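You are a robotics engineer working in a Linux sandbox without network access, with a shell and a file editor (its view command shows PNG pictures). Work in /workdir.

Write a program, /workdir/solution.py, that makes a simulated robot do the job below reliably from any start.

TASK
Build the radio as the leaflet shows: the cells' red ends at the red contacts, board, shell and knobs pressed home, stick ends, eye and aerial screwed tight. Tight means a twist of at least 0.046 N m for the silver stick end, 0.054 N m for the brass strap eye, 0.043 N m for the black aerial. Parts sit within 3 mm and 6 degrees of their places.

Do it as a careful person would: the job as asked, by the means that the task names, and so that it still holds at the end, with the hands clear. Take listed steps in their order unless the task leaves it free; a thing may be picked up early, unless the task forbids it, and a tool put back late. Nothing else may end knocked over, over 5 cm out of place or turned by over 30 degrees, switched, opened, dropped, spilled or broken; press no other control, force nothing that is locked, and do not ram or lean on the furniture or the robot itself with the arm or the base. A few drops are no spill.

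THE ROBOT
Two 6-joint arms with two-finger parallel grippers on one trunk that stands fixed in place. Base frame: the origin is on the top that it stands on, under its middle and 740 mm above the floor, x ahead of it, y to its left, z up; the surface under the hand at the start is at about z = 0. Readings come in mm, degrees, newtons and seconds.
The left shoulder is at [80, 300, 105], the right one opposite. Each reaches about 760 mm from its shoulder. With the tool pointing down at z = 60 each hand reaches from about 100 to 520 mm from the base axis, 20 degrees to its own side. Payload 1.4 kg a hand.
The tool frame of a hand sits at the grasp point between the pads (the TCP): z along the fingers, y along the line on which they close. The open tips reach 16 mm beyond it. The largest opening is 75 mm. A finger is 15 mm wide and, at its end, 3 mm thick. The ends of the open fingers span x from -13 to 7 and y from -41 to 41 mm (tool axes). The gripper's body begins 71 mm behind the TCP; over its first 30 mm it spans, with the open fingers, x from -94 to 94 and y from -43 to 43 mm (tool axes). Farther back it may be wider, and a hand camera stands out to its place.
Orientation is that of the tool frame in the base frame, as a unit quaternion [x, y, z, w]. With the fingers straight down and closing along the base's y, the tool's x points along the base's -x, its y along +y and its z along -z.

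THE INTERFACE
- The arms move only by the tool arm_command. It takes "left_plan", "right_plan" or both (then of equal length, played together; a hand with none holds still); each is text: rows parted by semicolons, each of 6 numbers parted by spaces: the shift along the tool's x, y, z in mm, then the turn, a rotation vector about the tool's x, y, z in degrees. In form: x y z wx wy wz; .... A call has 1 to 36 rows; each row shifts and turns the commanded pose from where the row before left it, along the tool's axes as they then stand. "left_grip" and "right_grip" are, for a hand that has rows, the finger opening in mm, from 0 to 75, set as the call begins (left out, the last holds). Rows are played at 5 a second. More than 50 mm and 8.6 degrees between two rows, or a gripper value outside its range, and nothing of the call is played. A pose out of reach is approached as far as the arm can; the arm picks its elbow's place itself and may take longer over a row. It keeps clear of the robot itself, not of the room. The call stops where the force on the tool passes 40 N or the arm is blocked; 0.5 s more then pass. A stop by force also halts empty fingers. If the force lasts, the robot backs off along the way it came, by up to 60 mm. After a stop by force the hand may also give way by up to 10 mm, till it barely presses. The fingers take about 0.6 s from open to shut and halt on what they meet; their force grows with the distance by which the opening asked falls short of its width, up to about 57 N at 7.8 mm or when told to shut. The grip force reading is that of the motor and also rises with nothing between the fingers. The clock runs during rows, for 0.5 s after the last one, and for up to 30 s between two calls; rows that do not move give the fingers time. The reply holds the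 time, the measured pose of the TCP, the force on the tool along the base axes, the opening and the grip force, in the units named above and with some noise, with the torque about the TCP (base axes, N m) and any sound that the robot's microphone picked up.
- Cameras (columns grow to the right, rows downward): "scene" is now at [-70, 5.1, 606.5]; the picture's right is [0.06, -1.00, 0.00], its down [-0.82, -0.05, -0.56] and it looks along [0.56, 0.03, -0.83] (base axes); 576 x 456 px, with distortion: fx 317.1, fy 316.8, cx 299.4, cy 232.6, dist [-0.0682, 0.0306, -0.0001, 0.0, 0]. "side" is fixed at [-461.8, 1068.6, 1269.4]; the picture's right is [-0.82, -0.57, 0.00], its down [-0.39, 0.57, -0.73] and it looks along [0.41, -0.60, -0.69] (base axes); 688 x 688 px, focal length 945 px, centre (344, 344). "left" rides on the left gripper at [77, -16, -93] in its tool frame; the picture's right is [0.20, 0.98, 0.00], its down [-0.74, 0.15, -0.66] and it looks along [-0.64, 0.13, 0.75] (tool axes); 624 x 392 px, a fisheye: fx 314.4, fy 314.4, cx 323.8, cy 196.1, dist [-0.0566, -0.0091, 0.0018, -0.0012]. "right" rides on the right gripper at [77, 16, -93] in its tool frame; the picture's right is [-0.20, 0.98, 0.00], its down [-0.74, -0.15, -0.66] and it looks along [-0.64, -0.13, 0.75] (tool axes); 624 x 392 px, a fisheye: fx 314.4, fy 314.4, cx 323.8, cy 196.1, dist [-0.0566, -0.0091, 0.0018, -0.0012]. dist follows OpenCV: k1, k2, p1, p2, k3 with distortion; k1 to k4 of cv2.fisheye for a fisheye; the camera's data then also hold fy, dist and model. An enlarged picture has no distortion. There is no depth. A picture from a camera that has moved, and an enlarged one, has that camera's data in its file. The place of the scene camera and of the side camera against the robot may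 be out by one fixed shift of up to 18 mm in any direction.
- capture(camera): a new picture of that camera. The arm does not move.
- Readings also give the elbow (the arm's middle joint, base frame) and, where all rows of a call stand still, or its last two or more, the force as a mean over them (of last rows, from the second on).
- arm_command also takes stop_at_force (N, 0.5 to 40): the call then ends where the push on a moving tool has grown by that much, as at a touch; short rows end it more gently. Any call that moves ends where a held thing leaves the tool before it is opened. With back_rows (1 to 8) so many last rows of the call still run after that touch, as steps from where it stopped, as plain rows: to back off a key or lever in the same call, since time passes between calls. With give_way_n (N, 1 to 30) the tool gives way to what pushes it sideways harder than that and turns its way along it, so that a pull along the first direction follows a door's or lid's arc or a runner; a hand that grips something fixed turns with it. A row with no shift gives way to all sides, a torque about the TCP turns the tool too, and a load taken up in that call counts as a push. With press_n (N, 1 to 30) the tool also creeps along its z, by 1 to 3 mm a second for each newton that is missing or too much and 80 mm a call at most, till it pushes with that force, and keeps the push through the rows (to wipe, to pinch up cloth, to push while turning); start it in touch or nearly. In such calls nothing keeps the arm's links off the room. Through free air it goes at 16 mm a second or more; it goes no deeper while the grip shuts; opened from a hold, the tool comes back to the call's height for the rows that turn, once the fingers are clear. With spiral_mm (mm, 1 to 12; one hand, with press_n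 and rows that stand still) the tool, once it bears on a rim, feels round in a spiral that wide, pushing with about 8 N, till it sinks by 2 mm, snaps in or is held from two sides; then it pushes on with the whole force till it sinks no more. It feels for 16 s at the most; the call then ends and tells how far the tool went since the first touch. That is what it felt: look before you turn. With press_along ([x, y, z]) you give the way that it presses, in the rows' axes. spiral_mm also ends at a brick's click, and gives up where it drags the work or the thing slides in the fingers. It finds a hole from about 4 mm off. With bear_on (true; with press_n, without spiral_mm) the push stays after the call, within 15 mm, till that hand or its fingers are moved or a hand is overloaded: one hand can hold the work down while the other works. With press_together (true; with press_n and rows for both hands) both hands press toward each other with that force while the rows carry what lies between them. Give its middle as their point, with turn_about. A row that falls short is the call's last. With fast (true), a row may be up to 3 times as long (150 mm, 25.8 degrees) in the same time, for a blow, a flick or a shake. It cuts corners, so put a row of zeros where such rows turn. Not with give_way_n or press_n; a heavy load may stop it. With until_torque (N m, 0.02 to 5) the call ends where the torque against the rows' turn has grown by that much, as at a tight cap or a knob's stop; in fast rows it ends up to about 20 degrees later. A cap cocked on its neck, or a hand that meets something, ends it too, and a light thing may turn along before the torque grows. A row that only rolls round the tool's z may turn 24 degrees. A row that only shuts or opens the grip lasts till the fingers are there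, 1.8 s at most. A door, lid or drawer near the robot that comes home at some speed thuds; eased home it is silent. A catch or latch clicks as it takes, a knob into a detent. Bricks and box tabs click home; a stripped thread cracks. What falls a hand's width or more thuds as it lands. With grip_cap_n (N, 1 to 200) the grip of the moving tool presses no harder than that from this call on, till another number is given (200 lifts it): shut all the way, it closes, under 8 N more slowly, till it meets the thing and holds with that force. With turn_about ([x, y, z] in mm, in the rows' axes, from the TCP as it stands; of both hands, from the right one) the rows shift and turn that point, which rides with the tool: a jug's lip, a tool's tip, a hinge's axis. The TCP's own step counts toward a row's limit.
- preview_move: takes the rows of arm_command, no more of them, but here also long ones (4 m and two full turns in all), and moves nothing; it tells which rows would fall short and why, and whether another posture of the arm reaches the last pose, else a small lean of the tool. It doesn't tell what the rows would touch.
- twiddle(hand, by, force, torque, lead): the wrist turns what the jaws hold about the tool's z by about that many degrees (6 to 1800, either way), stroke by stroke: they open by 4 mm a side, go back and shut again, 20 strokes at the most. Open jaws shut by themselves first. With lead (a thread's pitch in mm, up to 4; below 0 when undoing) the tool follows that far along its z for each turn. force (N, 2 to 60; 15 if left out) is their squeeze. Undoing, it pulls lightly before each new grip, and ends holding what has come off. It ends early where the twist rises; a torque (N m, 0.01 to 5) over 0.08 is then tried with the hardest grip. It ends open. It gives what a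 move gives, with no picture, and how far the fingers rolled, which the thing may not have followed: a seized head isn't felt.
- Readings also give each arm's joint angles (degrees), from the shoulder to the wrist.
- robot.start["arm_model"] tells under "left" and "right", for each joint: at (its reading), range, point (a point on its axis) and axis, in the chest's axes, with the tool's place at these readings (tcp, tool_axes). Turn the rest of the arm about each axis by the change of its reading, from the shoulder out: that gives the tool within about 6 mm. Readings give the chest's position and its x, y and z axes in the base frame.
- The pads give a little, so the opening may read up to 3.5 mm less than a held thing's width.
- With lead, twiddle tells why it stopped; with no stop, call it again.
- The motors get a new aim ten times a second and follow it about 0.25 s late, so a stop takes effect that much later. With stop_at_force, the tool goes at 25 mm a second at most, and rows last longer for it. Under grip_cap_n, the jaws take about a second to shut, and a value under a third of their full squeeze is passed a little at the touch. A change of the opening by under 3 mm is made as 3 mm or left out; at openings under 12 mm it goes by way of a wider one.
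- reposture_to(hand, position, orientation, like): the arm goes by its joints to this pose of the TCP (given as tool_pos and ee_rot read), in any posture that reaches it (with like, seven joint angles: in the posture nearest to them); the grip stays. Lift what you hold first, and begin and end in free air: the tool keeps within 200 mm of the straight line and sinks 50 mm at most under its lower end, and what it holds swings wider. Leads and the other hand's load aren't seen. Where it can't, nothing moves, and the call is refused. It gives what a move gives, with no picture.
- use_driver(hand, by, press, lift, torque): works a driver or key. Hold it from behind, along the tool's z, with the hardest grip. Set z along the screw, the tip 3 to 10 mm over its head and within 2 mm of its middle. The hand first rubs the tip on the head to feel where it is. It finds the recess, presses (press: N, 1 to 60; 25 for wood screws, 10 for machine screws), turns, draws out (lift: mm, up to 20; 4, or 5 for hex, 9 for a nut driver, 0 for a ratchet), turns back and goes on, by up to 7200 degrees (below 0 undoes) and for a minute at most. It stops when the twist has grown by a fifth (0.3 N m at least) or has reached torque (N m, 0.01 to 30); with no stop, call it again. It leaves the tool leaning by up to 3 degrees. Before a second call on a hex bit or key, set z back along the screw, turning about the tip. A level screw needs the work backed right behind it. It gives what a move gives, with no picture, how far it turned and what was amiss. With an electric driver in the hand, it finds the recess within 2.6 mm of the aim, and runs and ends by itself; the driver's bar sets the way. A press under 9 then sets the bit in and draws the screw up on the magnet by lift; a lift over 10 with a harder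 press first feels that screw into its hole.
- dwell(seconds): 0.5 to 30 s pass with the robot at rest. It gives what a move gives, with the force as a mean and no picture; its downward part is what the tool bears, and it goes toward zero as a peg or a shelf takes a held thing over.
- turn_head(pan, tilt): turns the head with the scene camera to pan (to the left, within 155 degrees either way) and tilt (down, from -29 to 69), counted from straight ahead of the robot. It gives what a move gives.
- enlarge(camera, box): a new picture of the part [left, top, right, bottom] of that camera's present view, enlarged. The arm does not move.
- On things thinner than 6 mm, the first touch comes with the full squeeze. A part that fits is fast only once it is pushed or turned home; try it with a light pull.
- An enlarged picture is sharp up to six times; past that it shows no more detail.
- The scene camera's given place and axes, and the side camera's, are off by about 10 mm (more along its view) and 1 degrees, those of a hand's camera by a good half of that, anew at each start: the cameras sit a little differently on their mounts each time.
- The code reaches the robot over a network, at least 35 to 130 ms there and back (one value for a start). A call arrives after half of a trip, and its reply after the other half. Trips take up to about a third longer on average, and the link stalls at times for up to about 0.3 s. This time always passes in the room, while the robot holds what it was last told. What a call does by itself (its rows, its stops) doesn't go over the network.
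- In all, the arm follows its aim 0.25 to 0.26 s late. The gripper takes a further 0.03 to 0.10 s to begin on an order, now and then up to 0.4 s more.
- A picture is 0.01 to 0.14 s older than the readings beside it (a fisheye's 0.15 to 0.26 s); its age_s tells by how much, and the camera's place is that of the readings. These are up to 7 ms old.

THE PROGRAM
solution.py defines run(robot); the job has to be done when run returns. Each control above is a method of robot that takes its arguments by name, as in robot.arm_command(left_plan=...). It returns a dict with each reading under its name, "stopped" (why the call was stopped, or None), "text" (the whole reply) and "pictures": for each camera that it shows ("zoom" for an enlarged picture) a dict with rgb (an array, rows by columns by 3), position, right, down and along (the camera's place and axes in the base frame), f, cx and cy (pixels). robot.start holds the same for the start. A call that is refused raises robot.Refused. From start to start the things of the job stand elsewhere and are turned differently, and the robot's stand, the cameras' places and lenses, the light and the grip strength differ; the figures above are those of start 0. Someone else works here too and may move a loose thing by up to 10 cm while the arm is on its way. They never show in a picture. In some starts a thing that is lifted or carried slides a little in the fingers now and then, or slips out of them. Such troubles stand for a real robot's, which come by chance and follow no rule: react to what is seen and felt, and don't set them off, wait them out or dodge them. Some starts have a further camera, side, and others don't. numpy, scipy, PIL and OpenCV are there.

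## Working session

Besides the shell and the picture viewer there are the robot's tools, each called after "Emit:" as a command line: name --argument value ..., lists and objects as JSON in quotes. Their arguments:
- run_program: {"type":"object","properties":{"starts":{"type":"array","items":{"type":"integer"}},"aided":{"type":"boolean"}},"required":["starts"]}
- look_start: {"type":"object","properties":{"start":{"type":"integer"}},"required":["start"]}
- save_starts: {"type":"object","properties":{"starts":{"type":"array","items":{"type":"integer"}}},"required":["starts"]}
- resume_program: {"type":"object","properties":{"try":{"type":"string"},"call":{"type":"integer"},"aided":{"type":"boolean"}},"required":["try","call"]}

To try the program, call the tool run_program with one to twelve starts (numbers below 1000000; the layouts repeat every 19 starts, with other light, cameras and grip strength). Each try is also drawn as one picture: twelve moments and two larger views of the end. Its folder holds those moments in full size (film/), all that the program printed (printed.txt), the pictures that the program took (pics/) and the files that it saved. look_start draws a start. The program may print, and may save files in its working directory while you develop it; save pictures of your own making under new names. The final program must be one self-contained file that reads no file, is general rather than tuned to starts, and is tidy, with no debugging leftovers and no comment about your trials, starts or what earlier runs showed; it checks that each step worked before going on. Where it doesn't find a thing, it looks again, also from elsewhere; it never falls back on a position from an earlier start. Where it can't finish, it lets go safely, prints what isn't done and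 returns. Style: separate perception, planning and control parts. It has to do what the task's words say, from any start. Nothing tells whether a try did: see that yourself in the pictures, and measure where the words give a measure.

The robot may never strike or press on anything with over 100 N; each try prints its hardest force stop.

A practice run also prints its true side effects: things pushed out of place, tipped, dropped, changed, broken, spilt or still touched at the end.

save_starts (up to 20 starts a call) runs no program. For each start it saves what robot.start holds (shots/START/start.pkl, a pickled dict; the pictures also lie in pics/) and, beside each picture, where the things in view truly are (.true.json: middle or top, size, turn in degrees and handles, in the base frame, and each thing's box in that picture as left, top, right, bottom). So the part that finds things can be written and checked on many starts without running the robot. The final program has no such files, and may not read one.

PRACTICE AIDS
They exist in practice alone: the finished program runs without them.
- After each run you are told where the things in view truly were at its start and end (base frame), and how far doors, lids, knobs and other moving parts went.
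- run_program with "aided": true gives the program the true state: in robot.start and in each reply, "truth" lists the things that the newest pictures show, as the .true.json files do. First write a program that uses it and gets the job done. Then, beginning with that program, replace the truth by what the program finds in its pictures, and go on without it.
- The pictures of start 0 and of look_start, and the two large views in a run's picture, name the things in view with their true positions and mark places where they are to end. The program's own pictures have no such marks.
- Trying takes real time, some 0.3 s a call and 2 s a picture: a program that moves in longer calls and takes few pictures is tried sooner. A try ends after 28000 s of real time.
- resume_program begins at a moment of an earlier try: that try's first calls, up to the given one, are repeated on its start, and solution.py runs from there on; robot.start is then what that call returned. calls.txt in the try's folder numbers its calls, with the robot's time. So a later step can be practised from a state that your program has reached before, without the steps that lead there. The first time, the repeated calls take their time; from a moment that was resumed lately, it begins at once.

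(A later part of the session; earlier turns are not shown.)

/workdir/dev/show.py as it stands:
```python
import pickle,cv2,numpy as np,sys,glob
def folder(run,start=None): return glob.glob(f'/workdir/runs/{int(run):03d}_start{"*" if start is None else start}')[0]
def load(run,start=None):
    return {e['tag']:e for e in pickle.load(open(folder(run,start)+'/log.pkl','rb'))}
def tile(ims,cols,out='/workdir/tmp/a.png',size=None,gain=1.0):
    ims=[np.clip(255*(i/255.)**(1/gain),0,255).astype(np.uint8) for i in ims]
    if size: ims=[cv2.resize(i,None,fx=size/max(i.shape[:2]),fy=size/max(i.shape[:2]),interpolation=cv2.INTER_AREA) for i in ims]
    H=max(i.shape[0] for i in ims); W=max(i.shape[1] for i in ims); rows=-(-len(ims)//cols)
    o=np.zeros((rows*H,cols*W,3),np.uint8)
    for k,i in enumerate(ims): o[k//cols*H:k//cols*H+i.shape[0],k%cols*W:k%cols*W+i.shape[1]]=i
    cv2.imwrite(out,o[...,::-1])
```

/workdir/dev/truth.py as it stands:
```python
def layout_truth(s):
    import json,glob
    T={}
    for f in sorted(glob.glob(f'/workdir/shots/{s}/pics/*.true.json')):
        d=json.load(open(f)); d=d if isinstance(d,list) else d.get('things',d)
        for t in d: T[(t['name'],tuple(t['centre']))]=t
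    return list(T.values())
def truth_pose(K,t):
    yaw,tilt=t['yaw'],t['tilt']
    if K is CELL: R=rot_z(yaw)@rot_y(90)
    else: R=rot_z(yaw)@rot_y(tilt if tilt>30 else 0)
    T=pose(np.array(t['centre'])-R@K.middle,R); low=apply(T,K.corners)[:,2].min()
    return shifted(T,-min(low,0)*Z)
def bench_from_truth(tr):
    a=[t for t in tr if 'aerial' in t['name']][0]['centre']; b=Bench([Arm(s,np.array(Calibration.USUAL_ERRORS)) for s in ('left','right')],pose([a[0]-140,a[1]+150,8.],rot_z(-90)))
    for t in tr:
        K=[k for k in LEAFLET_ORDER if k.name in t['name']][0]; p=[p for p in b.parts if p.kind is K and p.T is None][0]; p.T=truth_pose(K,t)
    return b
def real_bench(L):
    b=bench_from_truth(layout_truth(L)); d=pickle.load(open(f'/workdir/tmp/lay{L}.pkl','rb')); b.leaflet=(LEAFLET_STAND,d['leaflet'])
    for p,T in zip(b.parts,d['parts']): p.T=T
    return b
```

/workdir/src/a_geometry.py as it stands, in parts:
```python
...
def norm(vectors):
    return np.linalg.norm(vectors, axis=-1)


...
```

```bash
cd /workdir && cat dev/hooks.py && cat dev/ed.py && cat dev/tr.sh && ls runs/023*; cat tmp/v2.py
```

```text
for _n in ('find_bench','calibrate','line_up','take','set_down','insert','carry_over','aim','enter','survey','hunt','press_home','start_thread','tighten','push_down','fasten','finish','check','recover','stand_clear'):
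    if hasattr(Builder,_n): traced(Builder,_n)
@after(G,'find_radio')
def _(r,pic,guess,*a): note('radio fit',round(r.support,2),step_between(guess,r.T)); shot(pic,[(BACK,r.T)],f'radio {r.support:.2f}',pic.hiders); keep('radio',pic,fit=(r.T,r.support,r.information))
@after(G,'find_fingers')
def _(r,pics,ws):
    for f,p,w in zip(r,pics,ws): note('fingers',w,round(f.support,2),step_between(np.eye(4),f.T)); shot(p,[(finger_shape(w),f.T)],f'fingers {f.support:.2f}'); keep(f'fingers{int(w)}',p,fit=(f.T,f.support,f.information),w=w)
@after(Builder,'calibrate')
def _(r,b,arm,*a):
    c=b.rig.calibration; note('cal',c.values[c._places(arm)].ravel(),'radio',c.radio[:3,3],round(heading(c.radio[:,0]),2))
    note('resid',np.array([step_between(c._expected(a,rd),seen) for a,rd,seen,_ in c.views if a is arm and rd is not None]).std(0))
    pickle.dump(dict(mounts=[c.stated_mounts[a] for a in c.arms],rough=c.rough_radio,values=c.values,views=[(c.arms.index(v[0]),)+v[1:4] for v in c.views],),open('cal.pkl','wb'))
_pic=Hand.picture
def _p(s,*a):
    STATE['pic']=_pic(s,*a); return STATE['pic']
Hand.picture=_p
_look=Builder.look_at
def _l(b,hand,part,*a):
    T0=part.T
    try: return _look(b,hand,part,*a)
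    finally:
        pic=STATE['pic']; K=part.kind; keep('look',pic,kind=K.name,T0=T0,T1=part.T)
        if part.T is None: shot(pic,[(K.shape,T0)],'LOST',pic.hiders)
        else:
            f=fit_shape([pic],K.shape,part.T,belief(part.T,.01,.01),[pic.hiders],(1,)); s=judge(pic,K,f,pic.hiders).score
            note('saw',K.name,round(s,2),apply(part.T,K.middle).round(1),'up',part.T[2,:3],'vs truth',off_truth(K,part.T)); shot(pic,[(K.shape,part.T)],f'look {s:.2f}',pic.hiders)
Builder.look_at=_l
@after(G,'fit_held')
def _(r,pic,K,T,tol):
    tool,hiders=pic.tool,pic.hiders; note('held',K.name,round(r.score,2),'moved',tool[:3,:3].T@(apply(r.T,K.middle)-apply(T,K.middle)),step_between(T,r.T)[3:],'vs truth',off_truth(K,r.T)); shot(pic,[(K.shape,r.T)],f'held {r.score:.2f}',hiders); keep('held',pic,kind=K.name,T0=T,T1=r.T)
@after(Builder,'sight_radio')
def _(r,b,pic,point,*a):
    note('radio seen off by',apply(r@inverse(b.bench.radio),point)-point,step_between(b.bench.radio,r)[3:],'' if r is not b.bench.radio else 'NOFIT'); STATE['radio']=r
_spic=Rig.scene_picture
def _sp(s,*a):
    STATE['pic']=_spic(s,*a); return STATE['pic']
Rig.scene_picture=_sp
@after(Builder,'sight_seated')
def _(r,b,view,part):
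    note('seated',part.kind.name,r[0],round(r[1],2),'seat vs truth',off_truth(part.kind,part.T)); pic=STATE['pic']; T=STATE['radio']@inverse(b.bench.radio)@part.T
    shot(pic,[(part.kind.shape,T)],f'check {r[1]:.2f}',pic.hiders); keep('check',pic,kind=part.kind.name,T1=T)
@after(Builder,'sight_load')
def _(r,b,seat):
    a,h=r; k=b.load.part.kind; note('MISS',k.name,(a-h)[:3,3],turn_vector(a[:3,:3]@h[:3,:3].T))
@after(G,'next_aim')
def _(r,c,ray):
    if c: note('next aim',r,'ray',unit(ray))
@after(Bench,'search')
def _(r,b,*a):
    note('found',[(p.kind.name,apply(p.T,p.kind.middle).round().tolist()) for p in b.placed() if not p.sure and p.seat is None],'LOST',[p.kind.name for p in b.lost()])
    for p in b.placed():
        if p.seat is None and STATE.get('surveys'): shot(STATE['builder'].rig.scene_picture(apply(p.T,p.kind.middle),p.kind.radius+30),[(p.kind.shape,p.T)],p.kind.name) if not p.sure and p.T is not STATE['known'].get(p) else 0
    STATE['surveys']=1; STATE['known']={p:p.T for p in b.parts}
_bi=build_in
def build_in(b,kind,seat):
    note('STEP',kind.name,seat); store(b)
    try: return _bi(b,kind,seat)
    except Setback as e: note('FAILED',kind.name,e); print(STATE['n'],kind.name,seat,e); raise
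_ready=get_ready
def get_ready(b):
    if G.get('SAVED'): return restore(b)
    a=[t['centre'] for t in STATE['truth'] or [] if 'aerial' in t['name']]
    _ready(b)
    if a: STATE['to_true']=pose([a[0][0]-140,a[0][1]+150,8.],rot_z(-90))@inverse(b.bench.radio)
@after(G,'plan_leg')
def _(r,part,*a):
    note('leg',r and f'{r.arm.side} slant {r.grasp.slant} last {r.last} cost {r.cost:.1f} take {r.take[:3,3].round()} put {r.put[:3,3].round()} q {r.arm.backward(r.take).round()}')

def store(b):
    os.makedirs('state',exist_ok=True); c=b.rig.calibration
    d=dict(mounts=list(c.stated_mounts.values()),rough=c.rough_radio,values=c.values,cov=c.covariance,views=[(c.arms.index(v[0]),)+v[1:] for v in c.views],radio=b.bench.radio,
           parts=[(p.T,p.seat,p.sure,p.fast,p.turned) for p in b.bench.parts],parked=[h.parked for h in b.rig.hands.values()],to_true=STATE.get('to_true'),n=STATE['n'],readings={k:v for k,v in b.rig.readings.items() if k not in('pictures','truth')},
           leaflet=b.bench.leaflet[1],lenses=[h.lens.__dict__ for h in b.rig.hands.values()]+[b.rig.scene_lens.__dict__],cam=b.rig.scene_camera)
    pickle.dump(d,open(f'state/{STATE["n"]:04d}.pkl','wb'))
def restore(b):
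    d=pickle.loads(SAVED); c=b.rig.calibration; c.stated_mounts=dict(zip(c.arms,d['mounts'])); c.rough_radio=d['rough']; c._adopt(d['values']); c.covariance=d['cov']; c.views=[(c.arms[v[0]],)+v[1:] for v in d['views']]
    b.bench=Bench(c.arms,d['radio']); b.rig.readings=d['readings']; STATE['n']=d['n']; b.rig.scene_camera=d['cam']
    if d['to_true'] is not None: STATE['to_true']=d['to_true']
    for p,v in zip(b.bench.parts,d['parts']): p.T,p.seat,p.sure,p.fast,p.turned=v
    b.bench.leaflet=(LEAFLET_STAND,d['leaflet'])
    for h,v in zip(b.rig.hands.values(),d['parked']): h.parked=v

@after(Hand,'twist')
def _(r,*a,**k): note('twist',round(r[0]),r[1])
def sub(f,a,b):
    f='/workdir/src/'+[x for x in __import__('os').listdir('/workdir/src') if x.startswith(f)][0] if '/' not in f else '/workdir/'+f
    s=open(f).read(); assert s.count(a)==1,(f,s.count(a),a); open(f,'w').write(s.replace(a,b))
def cut(f,a,b,new):
    f='/workdir/src/'+[x for x in __import__('os').listdir('/workdir/src') if x.startswith(f)][0] if '/' not in f else '/workdir/'+f
    s=open(f).read(); assert s.count(a)==1,(f,s.count(a),a); i=s.index(a); j=s.index(b,i+1) if b else len(s); open(f,'w').write(s[:i]+new+s[j:])
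#!/bin/bash
# tr.sh RUNDIR FROM TO [all]
awk -v a=$2 -v b=$3 '{n=substr($0,2,4)+0} n>=a && n<=b' runs/$1/trace.txt | sed -E 's/ ?\|? ?stops so far: [0-9]+, the hardest at [0-9]+ N//; s/\(the readings are from after the stop\); the commanded pose is now the measured one//g; s/\| stopped in row.*//' | grep -v "\] *park$" | { if [ -z "$4" ]; then grep -v " \. . arm_com [0-9]*  \[[^]]*\] F \[[^]]*\] w [0-9.]* [-0-9.]* *$" | grep -v "{'[a-z]*_grip': [0-9.]*} \[[^]]*\] F \[[^]]*\] w [0-9.]* [-0-9.]* *$"; else cat; fi; } | sed 's/np.float64//; s/array//; s/  */ /g' | cut -c1-${W:-230}
runs/023_start77:
cal.pkl
calls.txt
film
film.png
keep
look
pics
printed.txt
solution.py
start.pkl
state
trace.txt

runs/023_start78:
cal.pkl
calls.txt
film
film.png
keep
look
pics
printed.txt
solution.py
start.pkl
state
trace.txt

runs/023_start80:
cal.pkl
calls.txt
film
film.png
keep
look
pics
printed.txt
solution.py
start.pkl
state
trace.txt

runs/023_start84:
cal.pkl
calls.txt
film
film.png
keep
look
pics
printed.txt
solution.py
start.pkl
state
trace.txt

runs/023_start87:
cal.pkl
calls.txt
film
film.png
keep
look
pics
printed.txt
solution.py
start.pkl
state
trace.txt

runs/023_start89:
cal.pkl
calls.txt
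film
film.png
keep
look
pics
printed.txt
solution.py
start.pkl
state
trace.txt

runs/023_start91:
cal.pkl
calls.txt
film
film.png
keep
look
pics
printed.txt
solution.py
start.pkl
state
trace.txt

runs/023_start92:
cal.pkl
calls.txt
film
film.png
keep
look
pics
printed.txt
solution.py
start.pkl
state
trace.txt
exec(open('/workdir/dev/lib.py').read())
import json,time,pickle
from multiprocessing import Pool
exec(open('/workdir/dev/truth.py').read())
def job(s):
    bench=real_bench(s); out=[]; t0=time.time(); legs=0
    for kind in LEAFLET_ORDER:
        for i in range(len(kind.seats)):
            seat=bench.seat_pose(kind,i); txt=''; P=bench.loose(kind); part=P[0] if len(P)==1 else min(P,key=lambda p:getattr(plan_leg(p,seat,bench,[]),'cost',1e9))
            for n in range(5):
                leg=plan_leg(part,seat,bench,[])
                if leg is None: txt+=' NONE'; break
                hov=stepped(leg.take,np.r_[0,0,-HOVER,0,0,0]); home=leg.arm.forward(np.array([0,0,100,70,90,0.]))
                r1=plan_route(leg.arm,home,hov,bench.heights(),min(75,leg.grasp.width+24))
                r2=plan_route(leg.arm,shifted(leg.take,LIFT*Z),shifted(leg.put,(LIFT+kind.entry*leg.last)*Z),bench.heights(part),leg.grasp.width,apply(inverse(leg.grasp.T),kind.corners))
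                txt+=f' {leg.arm.side[0]}{leg.grasp.slant}'+(f':{leg.cost:.0f}' if n==0 else '')+('!1' if r1 is None else '')+('!2' if r2 is None else ''); legs+=1
                if leg.last: break
                part.T=come_to_rest(kind,leg.put@inverse(leg.grasp.T),bench.ground())
            part.T=seat; part.seat=i; out.append(kind.name.split()[-1][:4]+txt)
    return f'{s} legs {legs} {time.time()-t0:.0f}s: '+'|'.join(out)
for r in Pool(2).imap(job,[int(a) for a in sys.argv[1:]] or range(19)): print(r,flush=True)
```

```bash
cd /workdir && cat dev/truth.py dev/lib.py dev/harness.py dev/fake.py | head -260
```

```text
def layout_truth(s):
    import json,glob
    T={}
    for f in sorted(glob.glob(f'/workdir/shots/{s}/pics/*.true.json')):
        d=json.load(open(f)); d=d if isinstance(d,list) else d.get('things',d)
        for t in d: T[(t['name'],tuple(t['centre']))]=t
    return list(T.values())
def truth_pose(K,t):
    yaw,tilt=t['yaw'],t['tilt']
    if K is CELL: R=rot_z(yaw)@rot_y(90)
    else: R=rot_z(yaw)@rot_y(tilt if tilt>30 else 0)
    T=pose(np.array(t['centre'])-R@K.middle,R); low=apply(T,K.corners)[:,2].min()
    return shifted(T,-min(low,0)*Z)
def bench_from_truth(tr):
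    a=[t for t in tr if 'aerial' in t['name']][0]['centre']; b=Bench([Arm(s,np.array(Calibration.USUAL_ERRORS)) for s in ('left','right')],pose([a[0]-140,a[1]+150,8.],rot_z(-90)))
    for t in tr:
        K=[k for k in LEAFLET_ORDER if k.name in t['name']][0]; p=[p for p in b.parts if p.kind is K and p.T is None][0]; p.T=truth_pose(K,t)
    return b
def real_bench(L):
    b=bench_from_truth(layout_truth(L)); d=pickle.load(open(f'/workdir/tmp/lay{L}.pkl','rb')); b.leaflet=(LEAFLET_STAND,d['leaflet'])
    for p,T in zip(b.parts,d['parts']): p.T=T
    return b
import glob,sys,os
sys.path.insert(0,'/workdir/dev')
for _f in sorted(glob.glob('/workdir/src/*.py')): exec(compile(open(_f).read(),_f,'exec'))
from show import load,tile
np.set_printoptions(precision=2,suppress=True,linewidth=170)
def overlay(pic,items,gain=1.4,up=1,hiders=()):
    im=np.clip(255*(pic.rgb/255.)**(1/gain),0,255).astype(np.uint8)
    if up!=1: im=cv2.resize(im,None,fx=up,fy=up,interpolation=cv2.INTER_CUBIC)
    for k,(sh,T) in enumerate(items):
        o=Outline(pic,sh,T,hiders,limit=9000)
        for p in o.pixels: cv2.circle(im,tuple(np.round(((p+.5)*up-.5)*16).astype(int)),10,[(255,0,255),(0,255,255),(255,255,0),(255,0,0)][k%4],-1,cv2.LINE_AA,4)
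    return im
def rectify(pic,T,z,half=(100,90),res=8,centre=(0,0)):
    u=np.arange(-half[0]*res,half[0]*res)/res+centre[0]; v=-np.arange(-half[1]*res,half[1]*res)/res+centre[1]
    U,V=np.meshgrid(u,v); px=pic.project(apply(T,np.stack([U,V,U*0+z],-1)))
    return pic.sample(pic.rgb,px)
def grid(im,half,res,centre=(0,0),step=10,gain=1.5):
    im=np.clip(255*(im/255.)**(1/gain),0,255).astype(np.uint8); o=im.copy()
    for a in range(-200,201,step):
        x=int((a-centre[0]+half[0])*res); y=int((half[1]-a+centre[1])*res)
        cv2.line(o,(x,0),(x,9999),(255,255,0),1); cv2.line(o,(0,y),(9999,y),(255,255,0),1)
    o=cv2.addWeighted(im,.75,o,.25,0)
    for a in range(-200,201,step):
        x=int((a-centre[0]+half[0])*res); y=int((half[1]-a+centre[1])*res)
        cv2.putText(o,str(a),(x+1,12),0,.4,(255,255,255)); cv2.putText(o,str(a),(1,y-2),0,.4,(255,255,255))
    return o
def bundle(pics,poses,model,p,free,hiders=None,group=None,reaches=(2,1.5,1,.7,.5),sig=1.0,prior=None,verbose=True,args=None,priors=None,exp=None):
    """joint fit of shape parameters and one pose per picture"""
    p=dict(p); p0=dict(p); poses=list(poses); n=len(free); exp=exp or list(poses); args=args or [()]*len(pics); group=group or list(range(len(pics)))
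    for reach in reaches:
        M={a:(model(p,*a),[model({**p,k:p[k]+1e-3},*a) for k in free]) for a in set(args)}
        outs=[]; S=[]
        for i,pic in enumerate(pics):
            sh,pert=M[args[i]]; T=poses[group[i]]; o=Outline(pic,sh,T,hiders[i] if hiders else (),limit=3000).search(reach); eye=apply(inverse(T),pic.eye); outs.append(o)
            base=sh.edges_from(eye)[0]; D=[]
            for q in pert:
                e=q.edges_from(eye)[0]; D.append((e-base)[o.chosen]/1e-3 if e.shape==base.shape else 0*o.points)
            S.append(np.array(D))
        dp=np.zeros(n); P0=[o.points.copy() for o in outs]
        for spread in reach*np.array([.5,.35,.25,.2,.15,.15]):
            N=n+6*len(poses); H=np.zeros((N,N)); g=np.zeros(N)
            H[:n,:n]=np.eye(n)/sig**2; g[:n]=-(np.array([p[k]-p0[k] for k in free])+dp)/sig**2
            for i,o in enumerate(outs):
                Si=S[i]; o.points=P0[i]+np.tensordot(dp,Si,1); i=group[i]; m,J=o.misses(poses[i]); v=o.votes(m,spread); v/=v.sum(1,keepdims=True)+.25; v*=(o.spacing/5/o.blur(max(spread/2,.12))**2)[:,None]
                JJ=np.c_[np.einsum('knj,nj->nk',Si,J[:,:3]),J]; ix=np.r_[np.arange(n),n+6*i+np.arange(6)]
                H[np.ix_(ix,ix)]+=(JJ.T*v.sum(1))@JJ; g[ix]+=JJ.T@(v*m).sum(1)
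                Pr=(priors[i] if priors else belief(exp[i],*(prior or (8,4))))/group.count(i); H[np.ix_(ix[n:],ix[n:])]+=Pr; g[ix[n:]]-=Pr@step_between(exp[i],poses[i])
            d=np.linalg.solve(H,g); dp+=d[:n]; poses=[stepped(T,d[n+6*i:n+6*i+6]) for i,T in enumerate(poses)]
        for k,v in zip(free,dp): p[k]+=v
    sd=np.sqrt(np.diag(np.linalg.inv(H)))[:n]
    if verbose:
        print('  '.join(f'{k}={p[k]:.2f}({s:.2f})' for k,s in zip(free,sd)))
        print('support',np.array([o.votes(o.misses(T)[0],.25).max(1).mean() for o,T in zip(outs,[poses[g] for g in group])]))
    return p,poses
def kind_named(name): return [k for k in LEAFLET_ORDER if k.name in name][0]
def crop(pic,items,size=300,gain=1.4,pad=.58,centre=None,r=None,hiders=()):
    if centre is None:
        px=pic.project(apply(items[0][1],items[0][0].corners())); c=(px.min(0)+px.max(0))/2; r=np.ptp(px,axis=0).max()*pad
    else: c=pic.project(centre); r=r*pic.scale(centre)
    k=size/2/r; im=np.clip(255*(pic.rgb/255.)**(1/gain),0,255).astype(np.uint8)
    out=cv2.warpAffine(im,np.array([[k,0,size/2-k*c[0]],[0,k,size/2-k*c[1]]]),(size,size),flags=cv2.INTER_CUBIC)
    for j,(sh,T) in enumerate(items):
        o=Outline(pic,sh,T,hiders,limit=9000)
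        for p in (o.pixels-c)*k+size/2: cv2.circle(out,tuple(np.round(p*16).astype(int)),7,[(255,0,255),(0,255,255),(255,255,0)][j%3],-1,cv2.LINE_AA,4)
    return out
def label(im,text):
    for i,t in enumerate(text.split('\n')): cv2.putText(im,t,(2,12+13*i),0,.42,(0,0,0),3); cv2.putText(im,t,(2,12+13*i),0,.42,(255,255,0))
    return im

import pickle
def kept(path):
    d=pickle.load(open(path,'rb')); rgb=cv2.imdecode(d['jpg'],1); pic=Picture(dict(rgb=rgb,f=d['f'],cx=d['centre'][0],cy=d['centre'][1]),d['T']); pic.tool=d['tool']; pic.read=d['read']; d['pic']=pic
    return d
def bench_of(d):
    b=Bench([Arm('left'),Arm('right')],d['radio'])
    for p,(n,T,s) in zip(b.parts,d['parts']): p.T,p.seat=T,s
    return b
def kept_hand(f):
    d=kept(f); side=0 if norm(d['tool'][:3,3]-Arm('left').forward(d['read'])[:3,3])<40 else 1
    d['pic'].hiders=[(finger_shape(round(2*d['widths'][side])/2),d['tool'],-.4)]; d['bench']=bench_of(d); return d
def scene_log(run,s):
    from show import folder
    f=folder(run,s); L=pickle.load(open(f+'/log.pkl','rb')); d=pickle.load(open(sorted(glob.glob(f+'/state/*.pkl'))[0],'rb'))
    v=d['values']; arms=[Arm('left',v[:24].reshape(4,6)),Arm('right',v[24:48].reshape(4,6))]; b=Bench(arms,d['radio']); b.leaflet=(LEAFLET_STAND,d['leaflet'])
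    for p,x in zip(b.parts,d['parts']): p.T,p.seat,p.sure=x
    pics=[]
    for e in L['pics'][L['n']:]:
        p=Picture(dict(rgb=cv2.imdecode(e['jpg'],1),f=e['f'],cx=e['centre'][0],cy=e['centre'][1]),e['T'],[(a.shape(q),np.eye(4),0.) for a,q in zip(arms,e['q'])]); p.point,p.radius=e['point'],e['radius']; pics.append(p)
    return b,pics
def state_bench(path):
    d=pickle.load(open(path,'rb')); v=d['values']; arms=[Arm('left',v[:24].reshape(4,6)),Arm('right',v[24:48].reshape(4,6))]; b=Bench(arms,d['radio']); b.leaflet=(LEAFLET_STAND,d['leaflet'])
    for p,x in zip(b.parts,d['parts']): p.T,p.seat,p.sure,p.fast,p.turned=x[:5]
    return b,d
def run_pic(run,n,cam,hiders=()):
    import json
    j=json.load(open(f'/workdir/runs/{run}/pics/{n:03d}_zoom.json')); j['rgb']=cv2.imread(f'/workdir/runs/{run}/pics/{n:03d}_zoom.png')[...,::-1].copy()
    return Picture(j,cam,list(hiders))


# ---------------- development harness ----------------
import pickle, time, os, traceback
np.set_printoptions(precision=2, suppress=True, linewidth=200)
TRACE = open('trace.txt', 'w'); STATE = dict(n=0, pics=0, t0=time.time(), depth=0, builder=None, truth=None, t=0)
def note(*a):
    print(f'[{STATE["n"]:4d} {STATE["t"]:6.1f}]' + ' ' * STATE['depth'], *a, file=TRACE, flush=True)
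SKIP = ('stops so far', 'stopped in row', 't:', 'left_', 'right_', 'chest', 'head pan', 'left joints allow', 'right joints allow')
def slim(d): return {**d, 'pictures': {k: {**v, 'rgb': np.zeros(v['rgb'].shape[:2] + (0,), np.uint8)} for k, v in d['pictures'].items()}}
class Spy:
    def __init__(s, r): s.r = r; s.start = pickle.loads(START) if 'START' in G else r.start; pickle.dump(slim(s.start), open('start.pkl', 'wb')); s.Refused = r.Refused; STATE['truth'] = r.start.get('truth')
    def __getattr__(s, name):
        def f(**k):
            STATE['n'] += 1
            try: r = getattr(s.r, name)(**k)
            except s.r.Refused as e: note('REFUSED', name, e); raise
            STATE['t'] = r.get('t', STATE['t'])
            if r.get('truth'): STATE['truth'] = r['truth']
            if name in ('enlarge', 'capture'): STATE['data'] = r['pictures']; return r
            h = k.get('hand') or ('left' if 'left_plan' in k else 'right')
            extra = ' | '.join(l for l in r['text'].split('\n') if not l.startswith(SKIP))
            opts = {a: (round(v, 2) if isinstance(v, float) else v) for a, v in k.items() if not a.endswith('plan') and a != 'press_along'}
            if name == 'preview_move' or h + '_tool_pos' not in r: note(' .', name, extra); return r
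            b = STATE['builder']; p = pose(r[h + '_tool_pos'], Rotation.from_quat(r[h + '_ee_rot']).as_matrix())
            T = p
            if b: hd = list(b.rig.hands.values())[h == 'right']; q = hd.ideal.backward(p); T = hd.arm.forward(q + hd.arm.sag(q))
            note(' .', h[0], name[:7], k.get(h + '_plan', ';').count(';') + 1, opts or '', T[:3, 3], 'F', r[h + '_force'], *(['M', r[h + '_torque'], 'roll', r[h + '_joint angles'][-1]] if 'until_torque' in k or STATE.get('M') else []), 'w', r[h + '_width'], r[h + '_gripper_force'], r['stopped'] or '', extra)
            return r
        return f
def shot(pic, items, text, hiders=()):
    STATE['pics'] += 1; im = np.clip(255 * (pic.rgb / 255.) ** (1 / 1.3), 0, 255).astype(np.uint8)
    for k, (sh, T) in enumerate(items):
        for p in Outline(pic, sh, T, hiders, limit=2000).pixels:
            cv2.circle(im, tuple(np.round(p * 16).astype(int)), 9, [(255, 0, 255), (0, 255, 255), (255, 255, 0)][k % 3], -1, cv2.LINE_AA, 4)
    for c, w in (((0, 0, 0), 4), ((255, 255, 0), 1)): cv2.putText(im, f'{STATE["n"]} {text}', (3, 20), 0, .7, c, w)
    os.makedirs('look', exist_ok=True); cv2.imwrite(f'look/{STATE["n"]:04d}_{STATE["pics"]:03d}.jpg', im[..., ::-1])
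def keep(tag, pic, **more):
    os.makedirs('keep', exist_ok=True)
    d = dict(tag=tag, jpg=cv2.imencode('.jpg', pic.rgb, [1, 97])[1], f=pic.f, centre=pic.centre, T=pic.T, tool=getattr(pic, 'tool', None), read=getattr(pic, 'read', None), truth=STATE['truth'], n=STATE['n'], **more)
    b = STATE['builder']
    if b and b.bench: d.update(radio=b.bench.radio, parts=[(p.kind.name, p.T, p.seat) for p in b.bench.parts], widths=[h.width for h in b.rig.hands.values()])
    pickle.dump(d, open(f'keep/{STATE["n"]:04d}_{tag}.pkl', 'wb'))
def after(owner, name):
    def deco(g):
        f = owner[name] if isinstance(owner, dict) else getattr(owner, name)
        def w(*a, **k):
            r = f(*a, **k); g(r, *a, **k); return r
        owner.__setitem__(name, w) if isinstance(owner, dict) else setattr(owner, name, w)
    return deco
def traced(cls, name):
    f = getattr(cls, name)
    def w(s, *a, **k):
        note(name, *[x.kind.name if isinstance(x, Part) else x.name if isinstance(x, Kind) else x for x in a if isinstance(x, (Part, Kind, int))]); STATE['depth'] += 1
        try: return f(s, *a, **k)
        except Setback as e: note('SETBACK', name, e); raise
        finally: STATE['depth'] -= 1
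    setattr(cls, name, w)
def off_truth(kind, T):
    c = apply(STATE.get('to_true', np.eye(4)) @ T, kind.middle); d = [c - t['centre'] for t in STATE['truth'] or [] if kind.name in t['name']]
    return min(d, key=norm).round(1) if d else None
G = globals()
exec(HOOKS)
_run = run
def run(robot):
    _init = Builder.__init__
    def init(s, r): _init(s, r); STATE['builder'] = s
    Builder.__init__ = init
    try: (G.get('dev_run') or _run)(Spy(robot))
    except Exception: note(traceback.format_exc()); print(traceback.format_exc()[-700:])
    print('real', round(time.time() - STATE['t0']), 'cpu', round(time.process_time()))
"""kinematic stand-in, to catch plain errors: python dev/fake.py LAYOUT"""
exec(open("/workdir/dev/lib.py").read())
exec(open('/workdir/dev/truth.py').read())
import pickle,time
L=int(sys.argv[1]); start=pickle.load(open(f'/workdir/shots/{L}/start.pkl','rb'))
class Fake:
    class Refused(Exception): pass
    def __init__(s):
        s.start=start; s.r={k:v for k,v in start.items() if k!='pictures'}; s.n=0; s.t=0; s.turn=0
    def reply(s,**k): s.n+=1; return {**s.r,'stopped':None,'text':'','pictures':{},**k}
    def arm_command(s,**k):
        stop=None; text=''
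        for side in ('left','right'):
            if side+'_plan' not in k: continue
            T=pose(s.r[side+'_tool_pos'],Rotation.from_quat(s.r[side+'_ee_rot']).as_matrix()); rows=[np.array(r.split(),float) for r in k[side+'_plan'].split(';')]
            assert len(rows)<=36; s.t+=.2*len(rows)+.6
            for r in rows:
                assert norm(r[:3])<=50 and norm(r[3:])<=8.6,r
                T=stepped(T,r)
                if joint_margin(Arm(side).backward(T))<0: print('out of reach',side); text='out of reach'; break
                if 'until_torque' in k:
                    s.turn+=r[5]
                    if s.turn>1080: stop='torque'; break
            s.r[side+'_tool_pos']=T[:3,3]; s.r[side+'_ee_rot']=Rotation.from_matrix(T[:3,:3]).as_quat()
            if side+'_grip' in k: s.r[side+'_width']=max(k[side+'_grip'],WIDTH[0] if 'grip_cap_n' in k else 0)
        if k.get('press_n',0)>=16: text='heard: snap'
        return s.reply(stopped=stop,text=text)
    def enlarge(s,camera,box):
        assert box[2]-box[0]>4 and box[3]-box[1]>4,box
        d=dict(start['pictures'][camera])
        if camera!='scene':
            h=[h for h in b.rig.hands.values() if h.arm.side==camera][0]; T=h.read_pose@b.rig.calibration.stated_mounts[h.arm]
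            d.update(position=T[:3,3],right=T[:3,0],down=T[:3,1],along=T[:3,2])
        s.n+=1; return dict(text='',stopped=None,pictures={'zoom':d})
    def preview_move(s,**k): return dict(text='',stopped=None)
WIDTH=[0]
fit_resting=lambda p,k,T,*a: Sighting(T,.9);  locate=lambda *a: Sighting(np.eye(4),0.); fit_held=lambda p,k,T,*a: Sighting(T,.9)
fit_shape=lambda p,s,T,*a,**k: Fit(T,.9,100,np.eye(6))
judge=lambda p,k,f,*a: Sighting(f.T,.9); locate=lambda p,k,near,*a: Sighting(pose(near),0.)
R=Fake(); b=Builder(R); b.bench=real_bench(L); b.bench.arms=list(b.rig.hands); b.rig.calibration.rough_radio=b.bench.radio
_take=Builder.take
def take(s,part,leg): WIDTH[0]=leg.grasp.width; R.turn=0; print('   leg',leg.arm.side,leg.grasp.slant,leg.last,round(leg.cost,1)); return _take(s,part,leg)
Builder.take=take; Builder.survey=lambda s:s.park_both()
_bi=build_in
def build_in(b,kind,seat):
    print(kind.name,R.n,round(R.t))
    try: _bi(b,kind,seat)
    except Setback as e: print('SETBACK',e); raise
b.park_both(); build(b); b.stand_clear()
print(R.n,R.t)
```

```bash
cd /workdir && export PYTHONPATH=$PYTHONPATH:/workdir/dev OMP_NUM_THREADS=1 OPENBLAS_NUM_THREADS=1 && cp -r src tmp/src_1630 && (nohup python tmp/v2.py 12 13 14 15 16 17 18 > tmp/v2_b.txt 2>&1 &) ; cat > tmp/x1.py <<'E'
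import pickle,glob,numpy as np
last=None
for f in sorted(glob.glob('runs/023_start77/keep/*.pkl')):
    d=pickle.load(open(f,'rb'))
    a=[t for t in d['truth'] or [] if 'aerial' in t['name']]
    if a:
        c=np.array(a[0]['centre'])
        if last is None or np.linalg.norm(c-last)>0.6: print(f[-16:],c,a[0]['tilt'],a[0]['yaw'])
        last=c; lf=f
        if 700<d['n']<945: print('  ',d['n'],end='')
E
python tmp/x1.py | head -30; grep -n "STEP" runs/023_start77/trace.txt | cut -c1-80 | head -30
```

```text
p/0003_radio.pkl [455. -10.  48.] 0 -90.0
   702   704   707   709   713   715   754   760   763   765   767   770   776   778   781   785   788   790   793   795   796   797   798   799   800   801   802   804   810   813   815   817   820   822   834   840   843   849   854   857   859   863   868   872   874   877   879   907   943ep/1066_held.pkl [473.  33.  14.] 93 -16.0
ep/1275_look.pkl [465.  43.  14.] 93 154.0
ep/1289_held.pkl [464.  44.  14.] 91 163.0
ep/1293_held.pkl [271. 465.  61.] 2 137.0
ep/1299_look.pkl [275. 465.  48.] 0 136.0
ep/1307_held.pkl [369. 140. 118.] 1 136.0
ep/1309_held.pkl [370. 139.  99.] 2 136.0
ep/1313_held.pkl [368. 137.  97.] 2 136.0
ep/1321_held.pkl [369. 137.  97.] 2 136.0
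ep/1324_held.pkl [369. 137.  96.] 2 136.0
ep/1328_held.pkl [369. 137.  98.] 2 136.0
ep/1330_held.pkl [369. 138.  93.] 2 136.0
ep/1332_held.pkl [369. 138. 101.] 3 136.0
ep/1334_held.pkl [369. 139.  98.] 4 136.0
ep/1339_held.pkl [369. 137.  95.] 4 136.0
ep/1342_held.pkl [370. 137.  96.] 4 136.0
ep/1344_held.pkl [369. 139.  95.] 4 136.0
ep/1348_held.pkl [370. 139.  96.] 4 136.0
ep/1351_held.pkl [370. 138.  97.] 4 136.0
ep/1353_held.pkl [368. 139.  95.] 4 136.0
ep/1356_held.pkl [368. 139.  98.] 4 136.0
ep/1362_held.pkl [369. 138.  96.] 4 136.0
ep/1365_held.pkl [368. 137.  95.] 4 136.0
ep/1367_held.pkl [369. 137.  97.] 4 136.0
ep/1369_held.pkl [369. 137.  90.] 2 137.0
59:[ 122  141.4] STEP main board 0
119:[ 158  286.1] STEP cell 0
203:[ 207  339.0] STEP cell 1
248:[ 230  367.0] STEP radio module 0
330:[ 279  456.0] STEP display 0
460:[ 352  546.3] STEP red gimbal 0
502:[ 374  587.2] STEP blue gimbal 0
701:[ 478  697.4] STEP switch 0
892:[ 585  836.1] STEP switch 1
1157:[ 752  988.8] STEP switch 1
1230:[ 793 1054.0] STEP front shell 0
1297:[ 824 1101.9] STEP front shell 0
1309:[ 832 1117.2] STEP strap eye 0
1421:[ 904 1278.6] STEP knob 0
1435:[ 941 1293.4] STEP knob 0
1562:[1007 1395.9] STEP knob 1
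1650:[1055 1457.7] STEP stick end 0
1798:[1150 1698.3] STEP stick end 1
1924:[1239 1938.4] STEP aerial 0
1953:[1273 1985.3] STEP aerial 0
```

```bash
cd /workdir && W=210 dev/tr.sh 023_start77 900 1066 | head -90; cat runs/023_start77/printed.txt | head -20
```

```text
[ 901 1274.6] . l arm_com 1 {'grip_cap_n': 60.0, 'left_grip': 0.0} [321.66 139.15 65.3 ] F [2.1, -1.2, 1.6] w 14.7 52.1 
[ 902 1275.7] . l arm_com 30 {'until_torque': 0.14} [322.28 139.22 65.4 ] F [1.8, -1.0, 0.6] M [0.12, -0.13, -0.13] roll 110.8 w 15.0 52.0 stopped in row 2 (left hand): the torque grew by the amount asked; the 
[ 902 1275.7] twist 3 True
[ 904 1278.6] STEP knob 0
[ 904 1278.6] leg left slant 0 last True cost 1.8 take [299. 280. 28.] put [389. 182. 66.] q [ 4. 9. 120. 59. 89. 1.]
[ 904 1278.6] leg left slant 0 last True cost 3.1 take [231. 250. 28.] put [389. 182. 66.] q [ 2. -20. 145. 62. 89. 104.]
[ 904 1278.6] line_up knob 0
[ 904 1278.6] leg left slant 0 last True cost 1.8 take [299. 280. 28.] put [389. 182. 66.] q [ 4. 9. 120. 59. 89. 1.]
[ 907 1283.4] SETBACK line_up the knob is not where it was
[ 907 1283.4] FAILED knob the knob is not where it was
[ 907 1283.4] recover 0
[ 909 1287.7] survey
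[ 940 1293.4] found [('knob', [368.0, 269.0, 16.0]), ('knob', [231.0, 250.0, 16.0]), ('stick end', [422.0, -142.0, 14.0]), ('stick end', [353.0, -214.0, 14.0])] LOST ['aerial']
[ 941 1293.4] STEP knob 0
[ 941 1293.4] leg left slant 0 last True cost 4.5 take [368. 269. 28.] put [389. 182. 66.] q [ 5. 23. 102. 63. 89. 2.]
[ 941 1293.4] leg left slant 0 last True cost 3.1 take [231. 250. 28.] put [389. 182. 66.] q [ 2. -20. 145. 62. 89. 104.]
[ 941 1293.4] line_up knob 0
[ 941 1293.4] leg left slant 0 last True cost 3.1 take [231. 250. 28.] put [389. 182. 66.] q [ 2. -20. 145. 62. 89. 104.]
[ 943 1316.2] saw knob 0.8 [229.9 250.9 16. ] up [0. 0. 1.] vs truth [-0.8 0.1 0. ]
[ 943 1316.2] leg left slant 0 last True cost 0.1 take [230. 251. 28.] put [389. 182. 66.] q [ 2. -20. 145. 62. 89. 104.]
[ 945 1318.6] saw knob 0.79 [230. 251.9 16.1] up [0.01 0. 1. ] vs truth [-0.7 1.2 0.1]
[ 945 1318.6] leg left slant 0 last True cost -1.9 take [230. 252. 28.] put [389. 182. 66.] q [ 2. -20. 145. 62. 89. 104.]
[ 945 1318.6] take knob
[ 947 1323.2] . l arm_com 9 {'stop_at_force': 15} [229.81 253.54 29.67] F [-0.3, -1.0, 0.6] w 26.9 0.0 
[ 951 1327.6] . l arm_com 1 {'grip_cap_n': 45.0, 'left_grip': 0.0} [230. 251.1 27.23] F [1.8, 0.6, -0.1] w 15.7 42.4 
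[ 952 1327.6] held knob 0.82 moved [-1.07 0.66 -0. ] [-0.12 -0.15 0. ] vs truth [-1. 2.5 -1.1]
[ 953 1329.3] insert 0
[ 953 1329.3] carry_over 0
[ 955 1338.4] aim 0
[ 956 1338.4] held knob 0.81 moved [-0. -0.02 0.05] [-0.05 -0.01 0. ] vs truth [-1.1 -4.4 -2.5]
[ 956 1338.4] radio seen off by [ 0.3 -2.21 0.96] [ 0.28 0.23 -0.89] 
[ 956 1338.4] MISS knob [-0.75 1.53 28.66] [0.44 0.56 0. ]
[ 957 1340.9] . l arm_com 6 {'stop_at_force': 15} [388.77 182.77 81.11] F [-1.1, 0.8, 0.6] w 15.7 42.4 
[ 958 1340.9] held knob 0.8 moved [-0. -0.01 0.01] [-0.11 -0.01 0. ] vs truth [-1. -3.9 -3.3]
[ 958 1340.9] radio seen off by [ 0.19 -2.11 0.84] [ 0.27 0.17 -0.79] 
[ 958 1340.9] MISS knob [-0.3 0.58 14.74] [0.23 0.17 0. ]
[ 961 1343.5] held knob 0.77 moved [ 0.01 0.03 -0.01] [-0.09 -0.02 0. ] vs truth [-1.7 -4.8 -3.3]
[ 961 1343.5] radio seen off by [ 0. -2.56 0.47] [ 0.04 0.23 -0.84] 
[ 961 1343.5] MISS knob [ 1.11 -0.72 11.29] [ 0.2 -0.01 0. ]
[ 963 1345.2] held knob 0.8 moved [-0.01 -0.02 0.03] [-0.09 -0.04 0. ] vs truth [-1. -4.2 -2.4]
[ 963 1345.2] radio seen off by [-0.04 -2.63 0.84] [ 0.19 0.18 -0.85] 
[ 963 1345.2] MISS knob [-0.1 0.24 9.82] [0.54 0.22 0. ]
[ 965 1346.9] held knob 0.79 moved [0.01 0.02 0. ] [ 0.09 -0.01 -0. ] vs truth [-1.8 -4. -2.8]
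[ 965 1346.9] radio seen off by [ 0. -2.52 0.79] [ 0.16 0.19 -0.88] 
[ 965 1346.9] MISS knob [ 1.05 -0.89 11.52] [ 0.27 -0.11 0. ]
[ 968 1349.7] held knob 0.8 moved [-0. -0.01 0.01] [-0.04 -0.04 0. ] vs truth [-1. -4.3 -3.3]
[ 968 1349.7] radio seen off by [-0.3 -2.16 0.13] [ 0.17 0.27 -0.82] 
[ 968 1349.7] MISS knob [ 0.53 -0.39 12.23] [ 0.35 -0.04 0. ]
[ 968 1349.7] enter
[ 969 1352.7] . l arm_com 13 {'stop_at_force': 6.0} [386.45 182.13 71.93] F [-0.2, 0.3, -0.9] w 15.7 42.4 stopped in row 8 (left hand): the force on the tool changed by as much as was asked; the commanded pose 
[ 970 1352.7] held knob 0.78 moved [0.01 0.05 0.03] [-0.09 -0.04 0. ] vs truth [-0.9 -3.5 -2.8]
[ 970 1352.7] radio seen off by [ 0.38 -1.99 0.97] [ 0.34 0.2 -0.76] 
[ 970 1352.7] MISS knob [-3.04 -0.02 5.35] [0.89 1.07 0.01]
[ 971 1354.6] next aim [-0.47 -1.39 -2. ] ray [-0.19 -0.56 -0.81]
[ 971 1354.6] aim 0
[ 972 1354.6] held knob 0.8 moved [-0.02 -0.07 -0.06] [-0.02 0.02 0. ] vs truth [-1.1 -4.6 -2.1]
[ 972 1354.6] radio seen off by [-0.01 -2.45 1.21] [ 0.1 0.26 -0.87] 
[ 972 1354.6] MISS knob [-1.7 -0.28 12.46] [0.83 0.8 0.01]
[ 975 1357.3] held knob 0.78 moved [ 0. -0. 0.05] [ 0.11 0.04 -0. ] vs truth [-1.6 -4.4 -3.3]
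[ 975 1357.3] radio seen off by [ 0.26 -2.33 0.57] [-0.02 0.28 -0.83] 
[ 975 1357.3] MISS knob [-0.32 -1.52 10.07] [0.75 0.89 0. ]
[ 975 1357.3] enter
[ 976 1360.8] . l arm_com 13 {'stop_at_force': 6.0} [388.31 180.11 64.34] F [0.6, 0.3, 1.6] w 15.7 42.2 stopped in row 11 (left hand): the force on the tool changed by as much as was asked; the commanded pose n
[ 977 1360.8] held knob 0.79 moved [0. 0.01 0.01] [-0.08 0.04 0. ] vs truth [-1.4 -4. -3.1]
[ 977 1360.8] radio seen off by [ 0.63 -2.06 0.58] [ 0. 0.25 -0.77] 
[ 977 1360.8] MISS knob [-1.57 -1.96 -1.84] [0.75 0.92 0. ]
[ 978 1362.8] next aim [-0.22 -1.15 -2. ] ray [-0.19 -0.56 -0.8 ]
[ 978 1362.8] aim 0
[ 979 1362.8] held knob 0.83 moved [ 0. 0.02 -0.04] [ 0.01 0. -0. ] vs truth [-1.2 -2.1 -2.8]
[ 979 1362.8] radio seen off by [ 0.62 -0.78 0.74] [-0.04 0.22 -0.61] 
[ 979 1362.8] MISS knob [-0.26 -2.81 11.36] [0.54 0.62 0. ]
[ 984 1367.6] held knob 0.77 moved [0. 0.01 0.03] [-0.01 -0.04 0. ] vs truth [-0.6 -2.3 -3.2]
[ 984 1367.6] radio seen off by [ 0.74 -0.84 0.54] [-0.08 0.33 -0.65] 
[ 984 1367.6] MISS knob [-1.08 -0.82 8.15] [0.91 1.49 0.01]
[ 985 1369.6] . l arm_com 3 {'stop_at_force': 15} [388.71 183.51 75.47] F [2.5, -1.7, 0.6] w 15.7 42.7 
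[ 986 1369.6] held knob 0.8 moved [-0. -0.01 -0. ] [-0.05 -0.07 0. ] vs truth [-0.8 -2.5 -3.4]
[ 986 1369.6] radio seen off by [ 0.9 -0.92 0.64] [ 0.24 0.19 -0.58] 
[ 986 1369.6] MISS knob [-1.19 0.07 9.27] [0.25 0.56 0. ]
[ 988 1371.3] held knob 0.79 moved [ 0. 0.01 -0.05] [ 0.01 0.02 -0. ] vs truth [-1. -3.6 -2.4]
[ 988 1371.3] radio seen off by [ 0.62 -1.93 0.69] [ 0.13 0.2 -0.74] 
[ 988 1371.3] MISS knob [ 0.96 -0.84 10.02] [0.03 0.09 0. ]
[ 991 1374.1] held knob 0.8 moved [-0. -0.01 0.02] [-0. -0.02 0. ] vs truth [-1.3 -3.9 -2.9]
[ 991 1374.1] radio seen off by [ 0.09 -2.48 1.03] [ 0.12 0.25 -0.9 ] 
[ 991 1374.1] MISS knob [ 0.25 -0.84 10.16] [-0.01 0.08 0. ]
[ 991 1374.1] enter
[ 992 1376.9] . l arm_com 13 {'stop_at_force': 6.0} [387.63 182.15 71.99] F [0.1, 1.3, 0.1] w 15.7 42.8 stopped in row 8 (left hand): the force on the tool changed by as much as was asked; the commanded pose no
[ 993 1376.9] held knob 0.78 moved [ 0. -0. 0.06] [-0.06 0.02 0. ] vs truth [-1. -4. -2.7]
[ 993 1376.9] radio seen off by [ 0.4 -2.16 0.82] [ 0.16 0.27 -0.79] 
[ 993 1376.9] MISS knob [-1.93 0.02 5.58] [0.34 0.9 0.01]
[ 994 1378.9] next aim [-0.22 -1.17 -2. ] ray [-0.19 -0.57 -0.8 ]
710 switch 1 the switch does not go into its guides
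907 knob 0 the knob is not where it was
1269 aerial 0 the fingers did not close on the aerial
The radio is built.
real 5325 cpu 330
```

```bash
cd /workdir && export PYTHONPATH=$PYTHONPATH:/workdir/dev && cat dev/pics.py; sed -n 908,920p runs/023_start77/calls.txt | cut -c1-150; ls runs/023_start77/pics | tail -3; grep -c enlarge runs/023_start77/calls.txt; head -912 runs/023_start77/calls.txt | grep -c "enlarge\|capture"; cat > tmp/x2.py <<'E'
import pickle,glob
for n in ('0879','0907','0943','0945','0952','1009','1030','1057','1066'):
  for f in glob.glob(f'runs/023_start77/keep/{n}*.pkl'):
    d=pickle.load(open(f,'rb')); print(n,[(t['name'][-6:],t['centre'],t['tilt']) for t in d['truth'] if 'aerial' in t['name']], len(d['truth']))
E
python tmp/x2.py
```

```text
import sys,glob,cv2,numpy as np
run,cols,size,a,b=sys.argv[1],*map(int,sys.argv[2:6]); ims=[]
for f in sorted(glob.glob(f'/workdir/runs/{run}/pics/*_zoom.png'),key=lambda f:int(f.split('/')[-1].split('_')[0])):
    n=int(f.split('/')[-1].split('_')[0])
    if a<=n<=b:
        im=cv2.imread(f); k=size/max(im.shape[:2]); im=cv2.resize(im,None,fx=k,fy=k,interpolation=cv2.INTER_AREA); o=np.zeros((size,size,3),np.uint8); o[:im.shape[0],:im.shape[1]]=im[:size,:size]; cv2.putText(o,str(n),(3,15),0,.5,(0,255,255)); ims.append(o)
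while len(ims)%cols: ims.append(ims[0]*0)
cv2.imwrite('/workdir/tmp/a.png',np.vstack([np.hstack(ims[k:k+cols]) for k in range(0,len(ims),cols)])); print(len(ims))
908 1285.8 s arm_command
909 1287.7 s arm_command
910 1293.4 s arm_command
911 1293.6 s enlarge
912 1294.1 s enlarge
913 1294.5 s enlarge
914 1294.9 s enlarge
915 1295.1 s enlarge
916 1295.3 s enlarge
917 1295.5 s enlarge
918 1295.6 s enlarge
919 1295.8 s enlarge
920 1295.9 s enlarge
998_zoom.png
999_zoom.json
999_zoom.png
509
369
0879 [('aerial', [455.0, -10.0, 48.0], 0)] 16
0907 [('aerial', [455.0, -10.0, 48.0], 0)] 16
0943 [('aerial', [455.0, -10.0, 48.0], 0)] 16
0945 [('aerial', [455.0, -10.0, 48.0], 0)] 16
0952 [('aerial', [455.0, -10.0, 48.0], 0)] 16
1009 [('aerial', [455.0, -10.0, 48.0], 0)] 16
1057 [('aerial', [455.0, -10.0, 48.0], 0)] 16
1066 [('aerial', [473.0, 33.0, 14.0], 93)] 16
```

```bash
cd /workdir && export PYTHONPATH=$PYTHONPATH:/workdir/dev && W=200 dev/tr.sh 023_start77 1055 1070 all | head -40; python dev/pics.py 023_start77 4 330 911 918
```

```text
[1055 1457.7] . l arm_com 6 [387.45 92.64 106.42] F [-0.7, 0.2, 0.2] w 21.7 0.2 
[1055 1457.7] STEP stick end 0
[1055 1457.7] leg left slant 52 last False cost 32.7 take [ 411. -139. 27.] put [251. 445. 33.] q [ 55. 52. 58. 47. 112. 32.]
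[1055 1457.7] leg right slant 52 last False cost 38.1 take [ 342. -214. 27.] put [261. -65. 33.] q [ 22. -12. 144. 17. 102. 15.]
[1055 1457.7] line_up stick end 0
[1055 1457.7] leg left slant 52 last False cost 32.7 take [ 411. -139. 27.] put [251. 445. 33.] q [ 55. 52. 58. 47. 112. 32.]
[1056 1470.3] . l arm_com 22 {'left_grip': 36.0} [ 383.87 -129.93 58.37] F [2.1, -2.6, 0.4] w 35.7 0.0 
[1057 1470.3] saw stick end 0.77 [ 419.6 -143.9 13.9] up [1. 0. 0.] vs truth [-2.4 -1.3 -0.1]
[1057 1470.3] leg left slant 52 last False cost 33.8 take [ 408. -141. 27.] put [251. 445. 33.] q [ 55. 52. 59. 47. 112. 32.]
[1057 1470.3] take stick end
[1058 1475.4] . l arm_com 3 {'left_grip': 22.0} [ 389.76 -136.42 53.25] F [-1.4, 3.5, 0.1] w 21.7 0.1 
[1059 1477.8] . l arm_com 9 {'stop_at_force': 15} [ 407.62 -139.04 27.7 ] F [-2.3, 2.7, -0.9] w 21.7 0.0 
[1060 1478.9] . l arm_com 2 [ 409.67 -142.22 26. ] F [-2.0, 3.4, 0.4] w 21.7 0.1 
[1061 1480.0] . l arm_com 2 [ 409.18 -142.33 25.27] F [-0.5, -1.0, 0.8] w 21.7 0.0 
[1062 1481.2] . l arm_com 1 {'grip_cap_n': 45.0, 'left_grip': 0.0} [ 408.74 -142.94 25.84] F [1.2, -1.6, 0.5] w 10.8 37.0 
[1063 1481.2] held stick end 0.95 moved [-0.21 -0.11 0.28] [0.08 1.75 0. ] vs truth [-2.7 -1.4 -0.6]
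[1064 1483.0] . l arm_com 4 [ 407.62 -142.52 44.83] F [0.8, -0.8, -0.9] w 10.8 37.1 
[1064 1483.0] set_down 0
[1065 1490.6] . l arm_com 34 [253.09 444.9 54.28] F [-1.0, -0.5, 1.1] w 10.5 36.9 
[1066 1490.6] held stick end 0.85 moved [ 0.15 0.06 -0.14] [ 0.16 0.08 -0. ] vs truth [1.7 2.4 2.4]
[1067 1492.2] . l arm_com 3 [250.68 445.82 40.09] F [-0.3, 0.1, 1.3] w 10.5 36.8 
[1068 1493.8] . l arm_com 5 {'stop_at_force': 15} [251.51 444.8 33.86] F [0.0, 0.1, 1.5] w 10.5 37.0 
[1069 1494.8] . l arm_com 1 {'left_grip': 17.0} [251.42 444.73 33.69] F [1.3, 0.7, 1.0] w 16.4 0.1 
[1070 1496.7] . l arm_com 6 [227.02 460.23 65.51] F [0.5, -0.7, 0.6] w 16.4 0.0 
[1070 1496.7] line_up stick end 0
[1070 1496.7] leg left slant 0 last True cost 7.9 take [260. 440. 30.] put [338. 193. 73.] q [-36. 9. 119. 59. 89. 6.]
4
```

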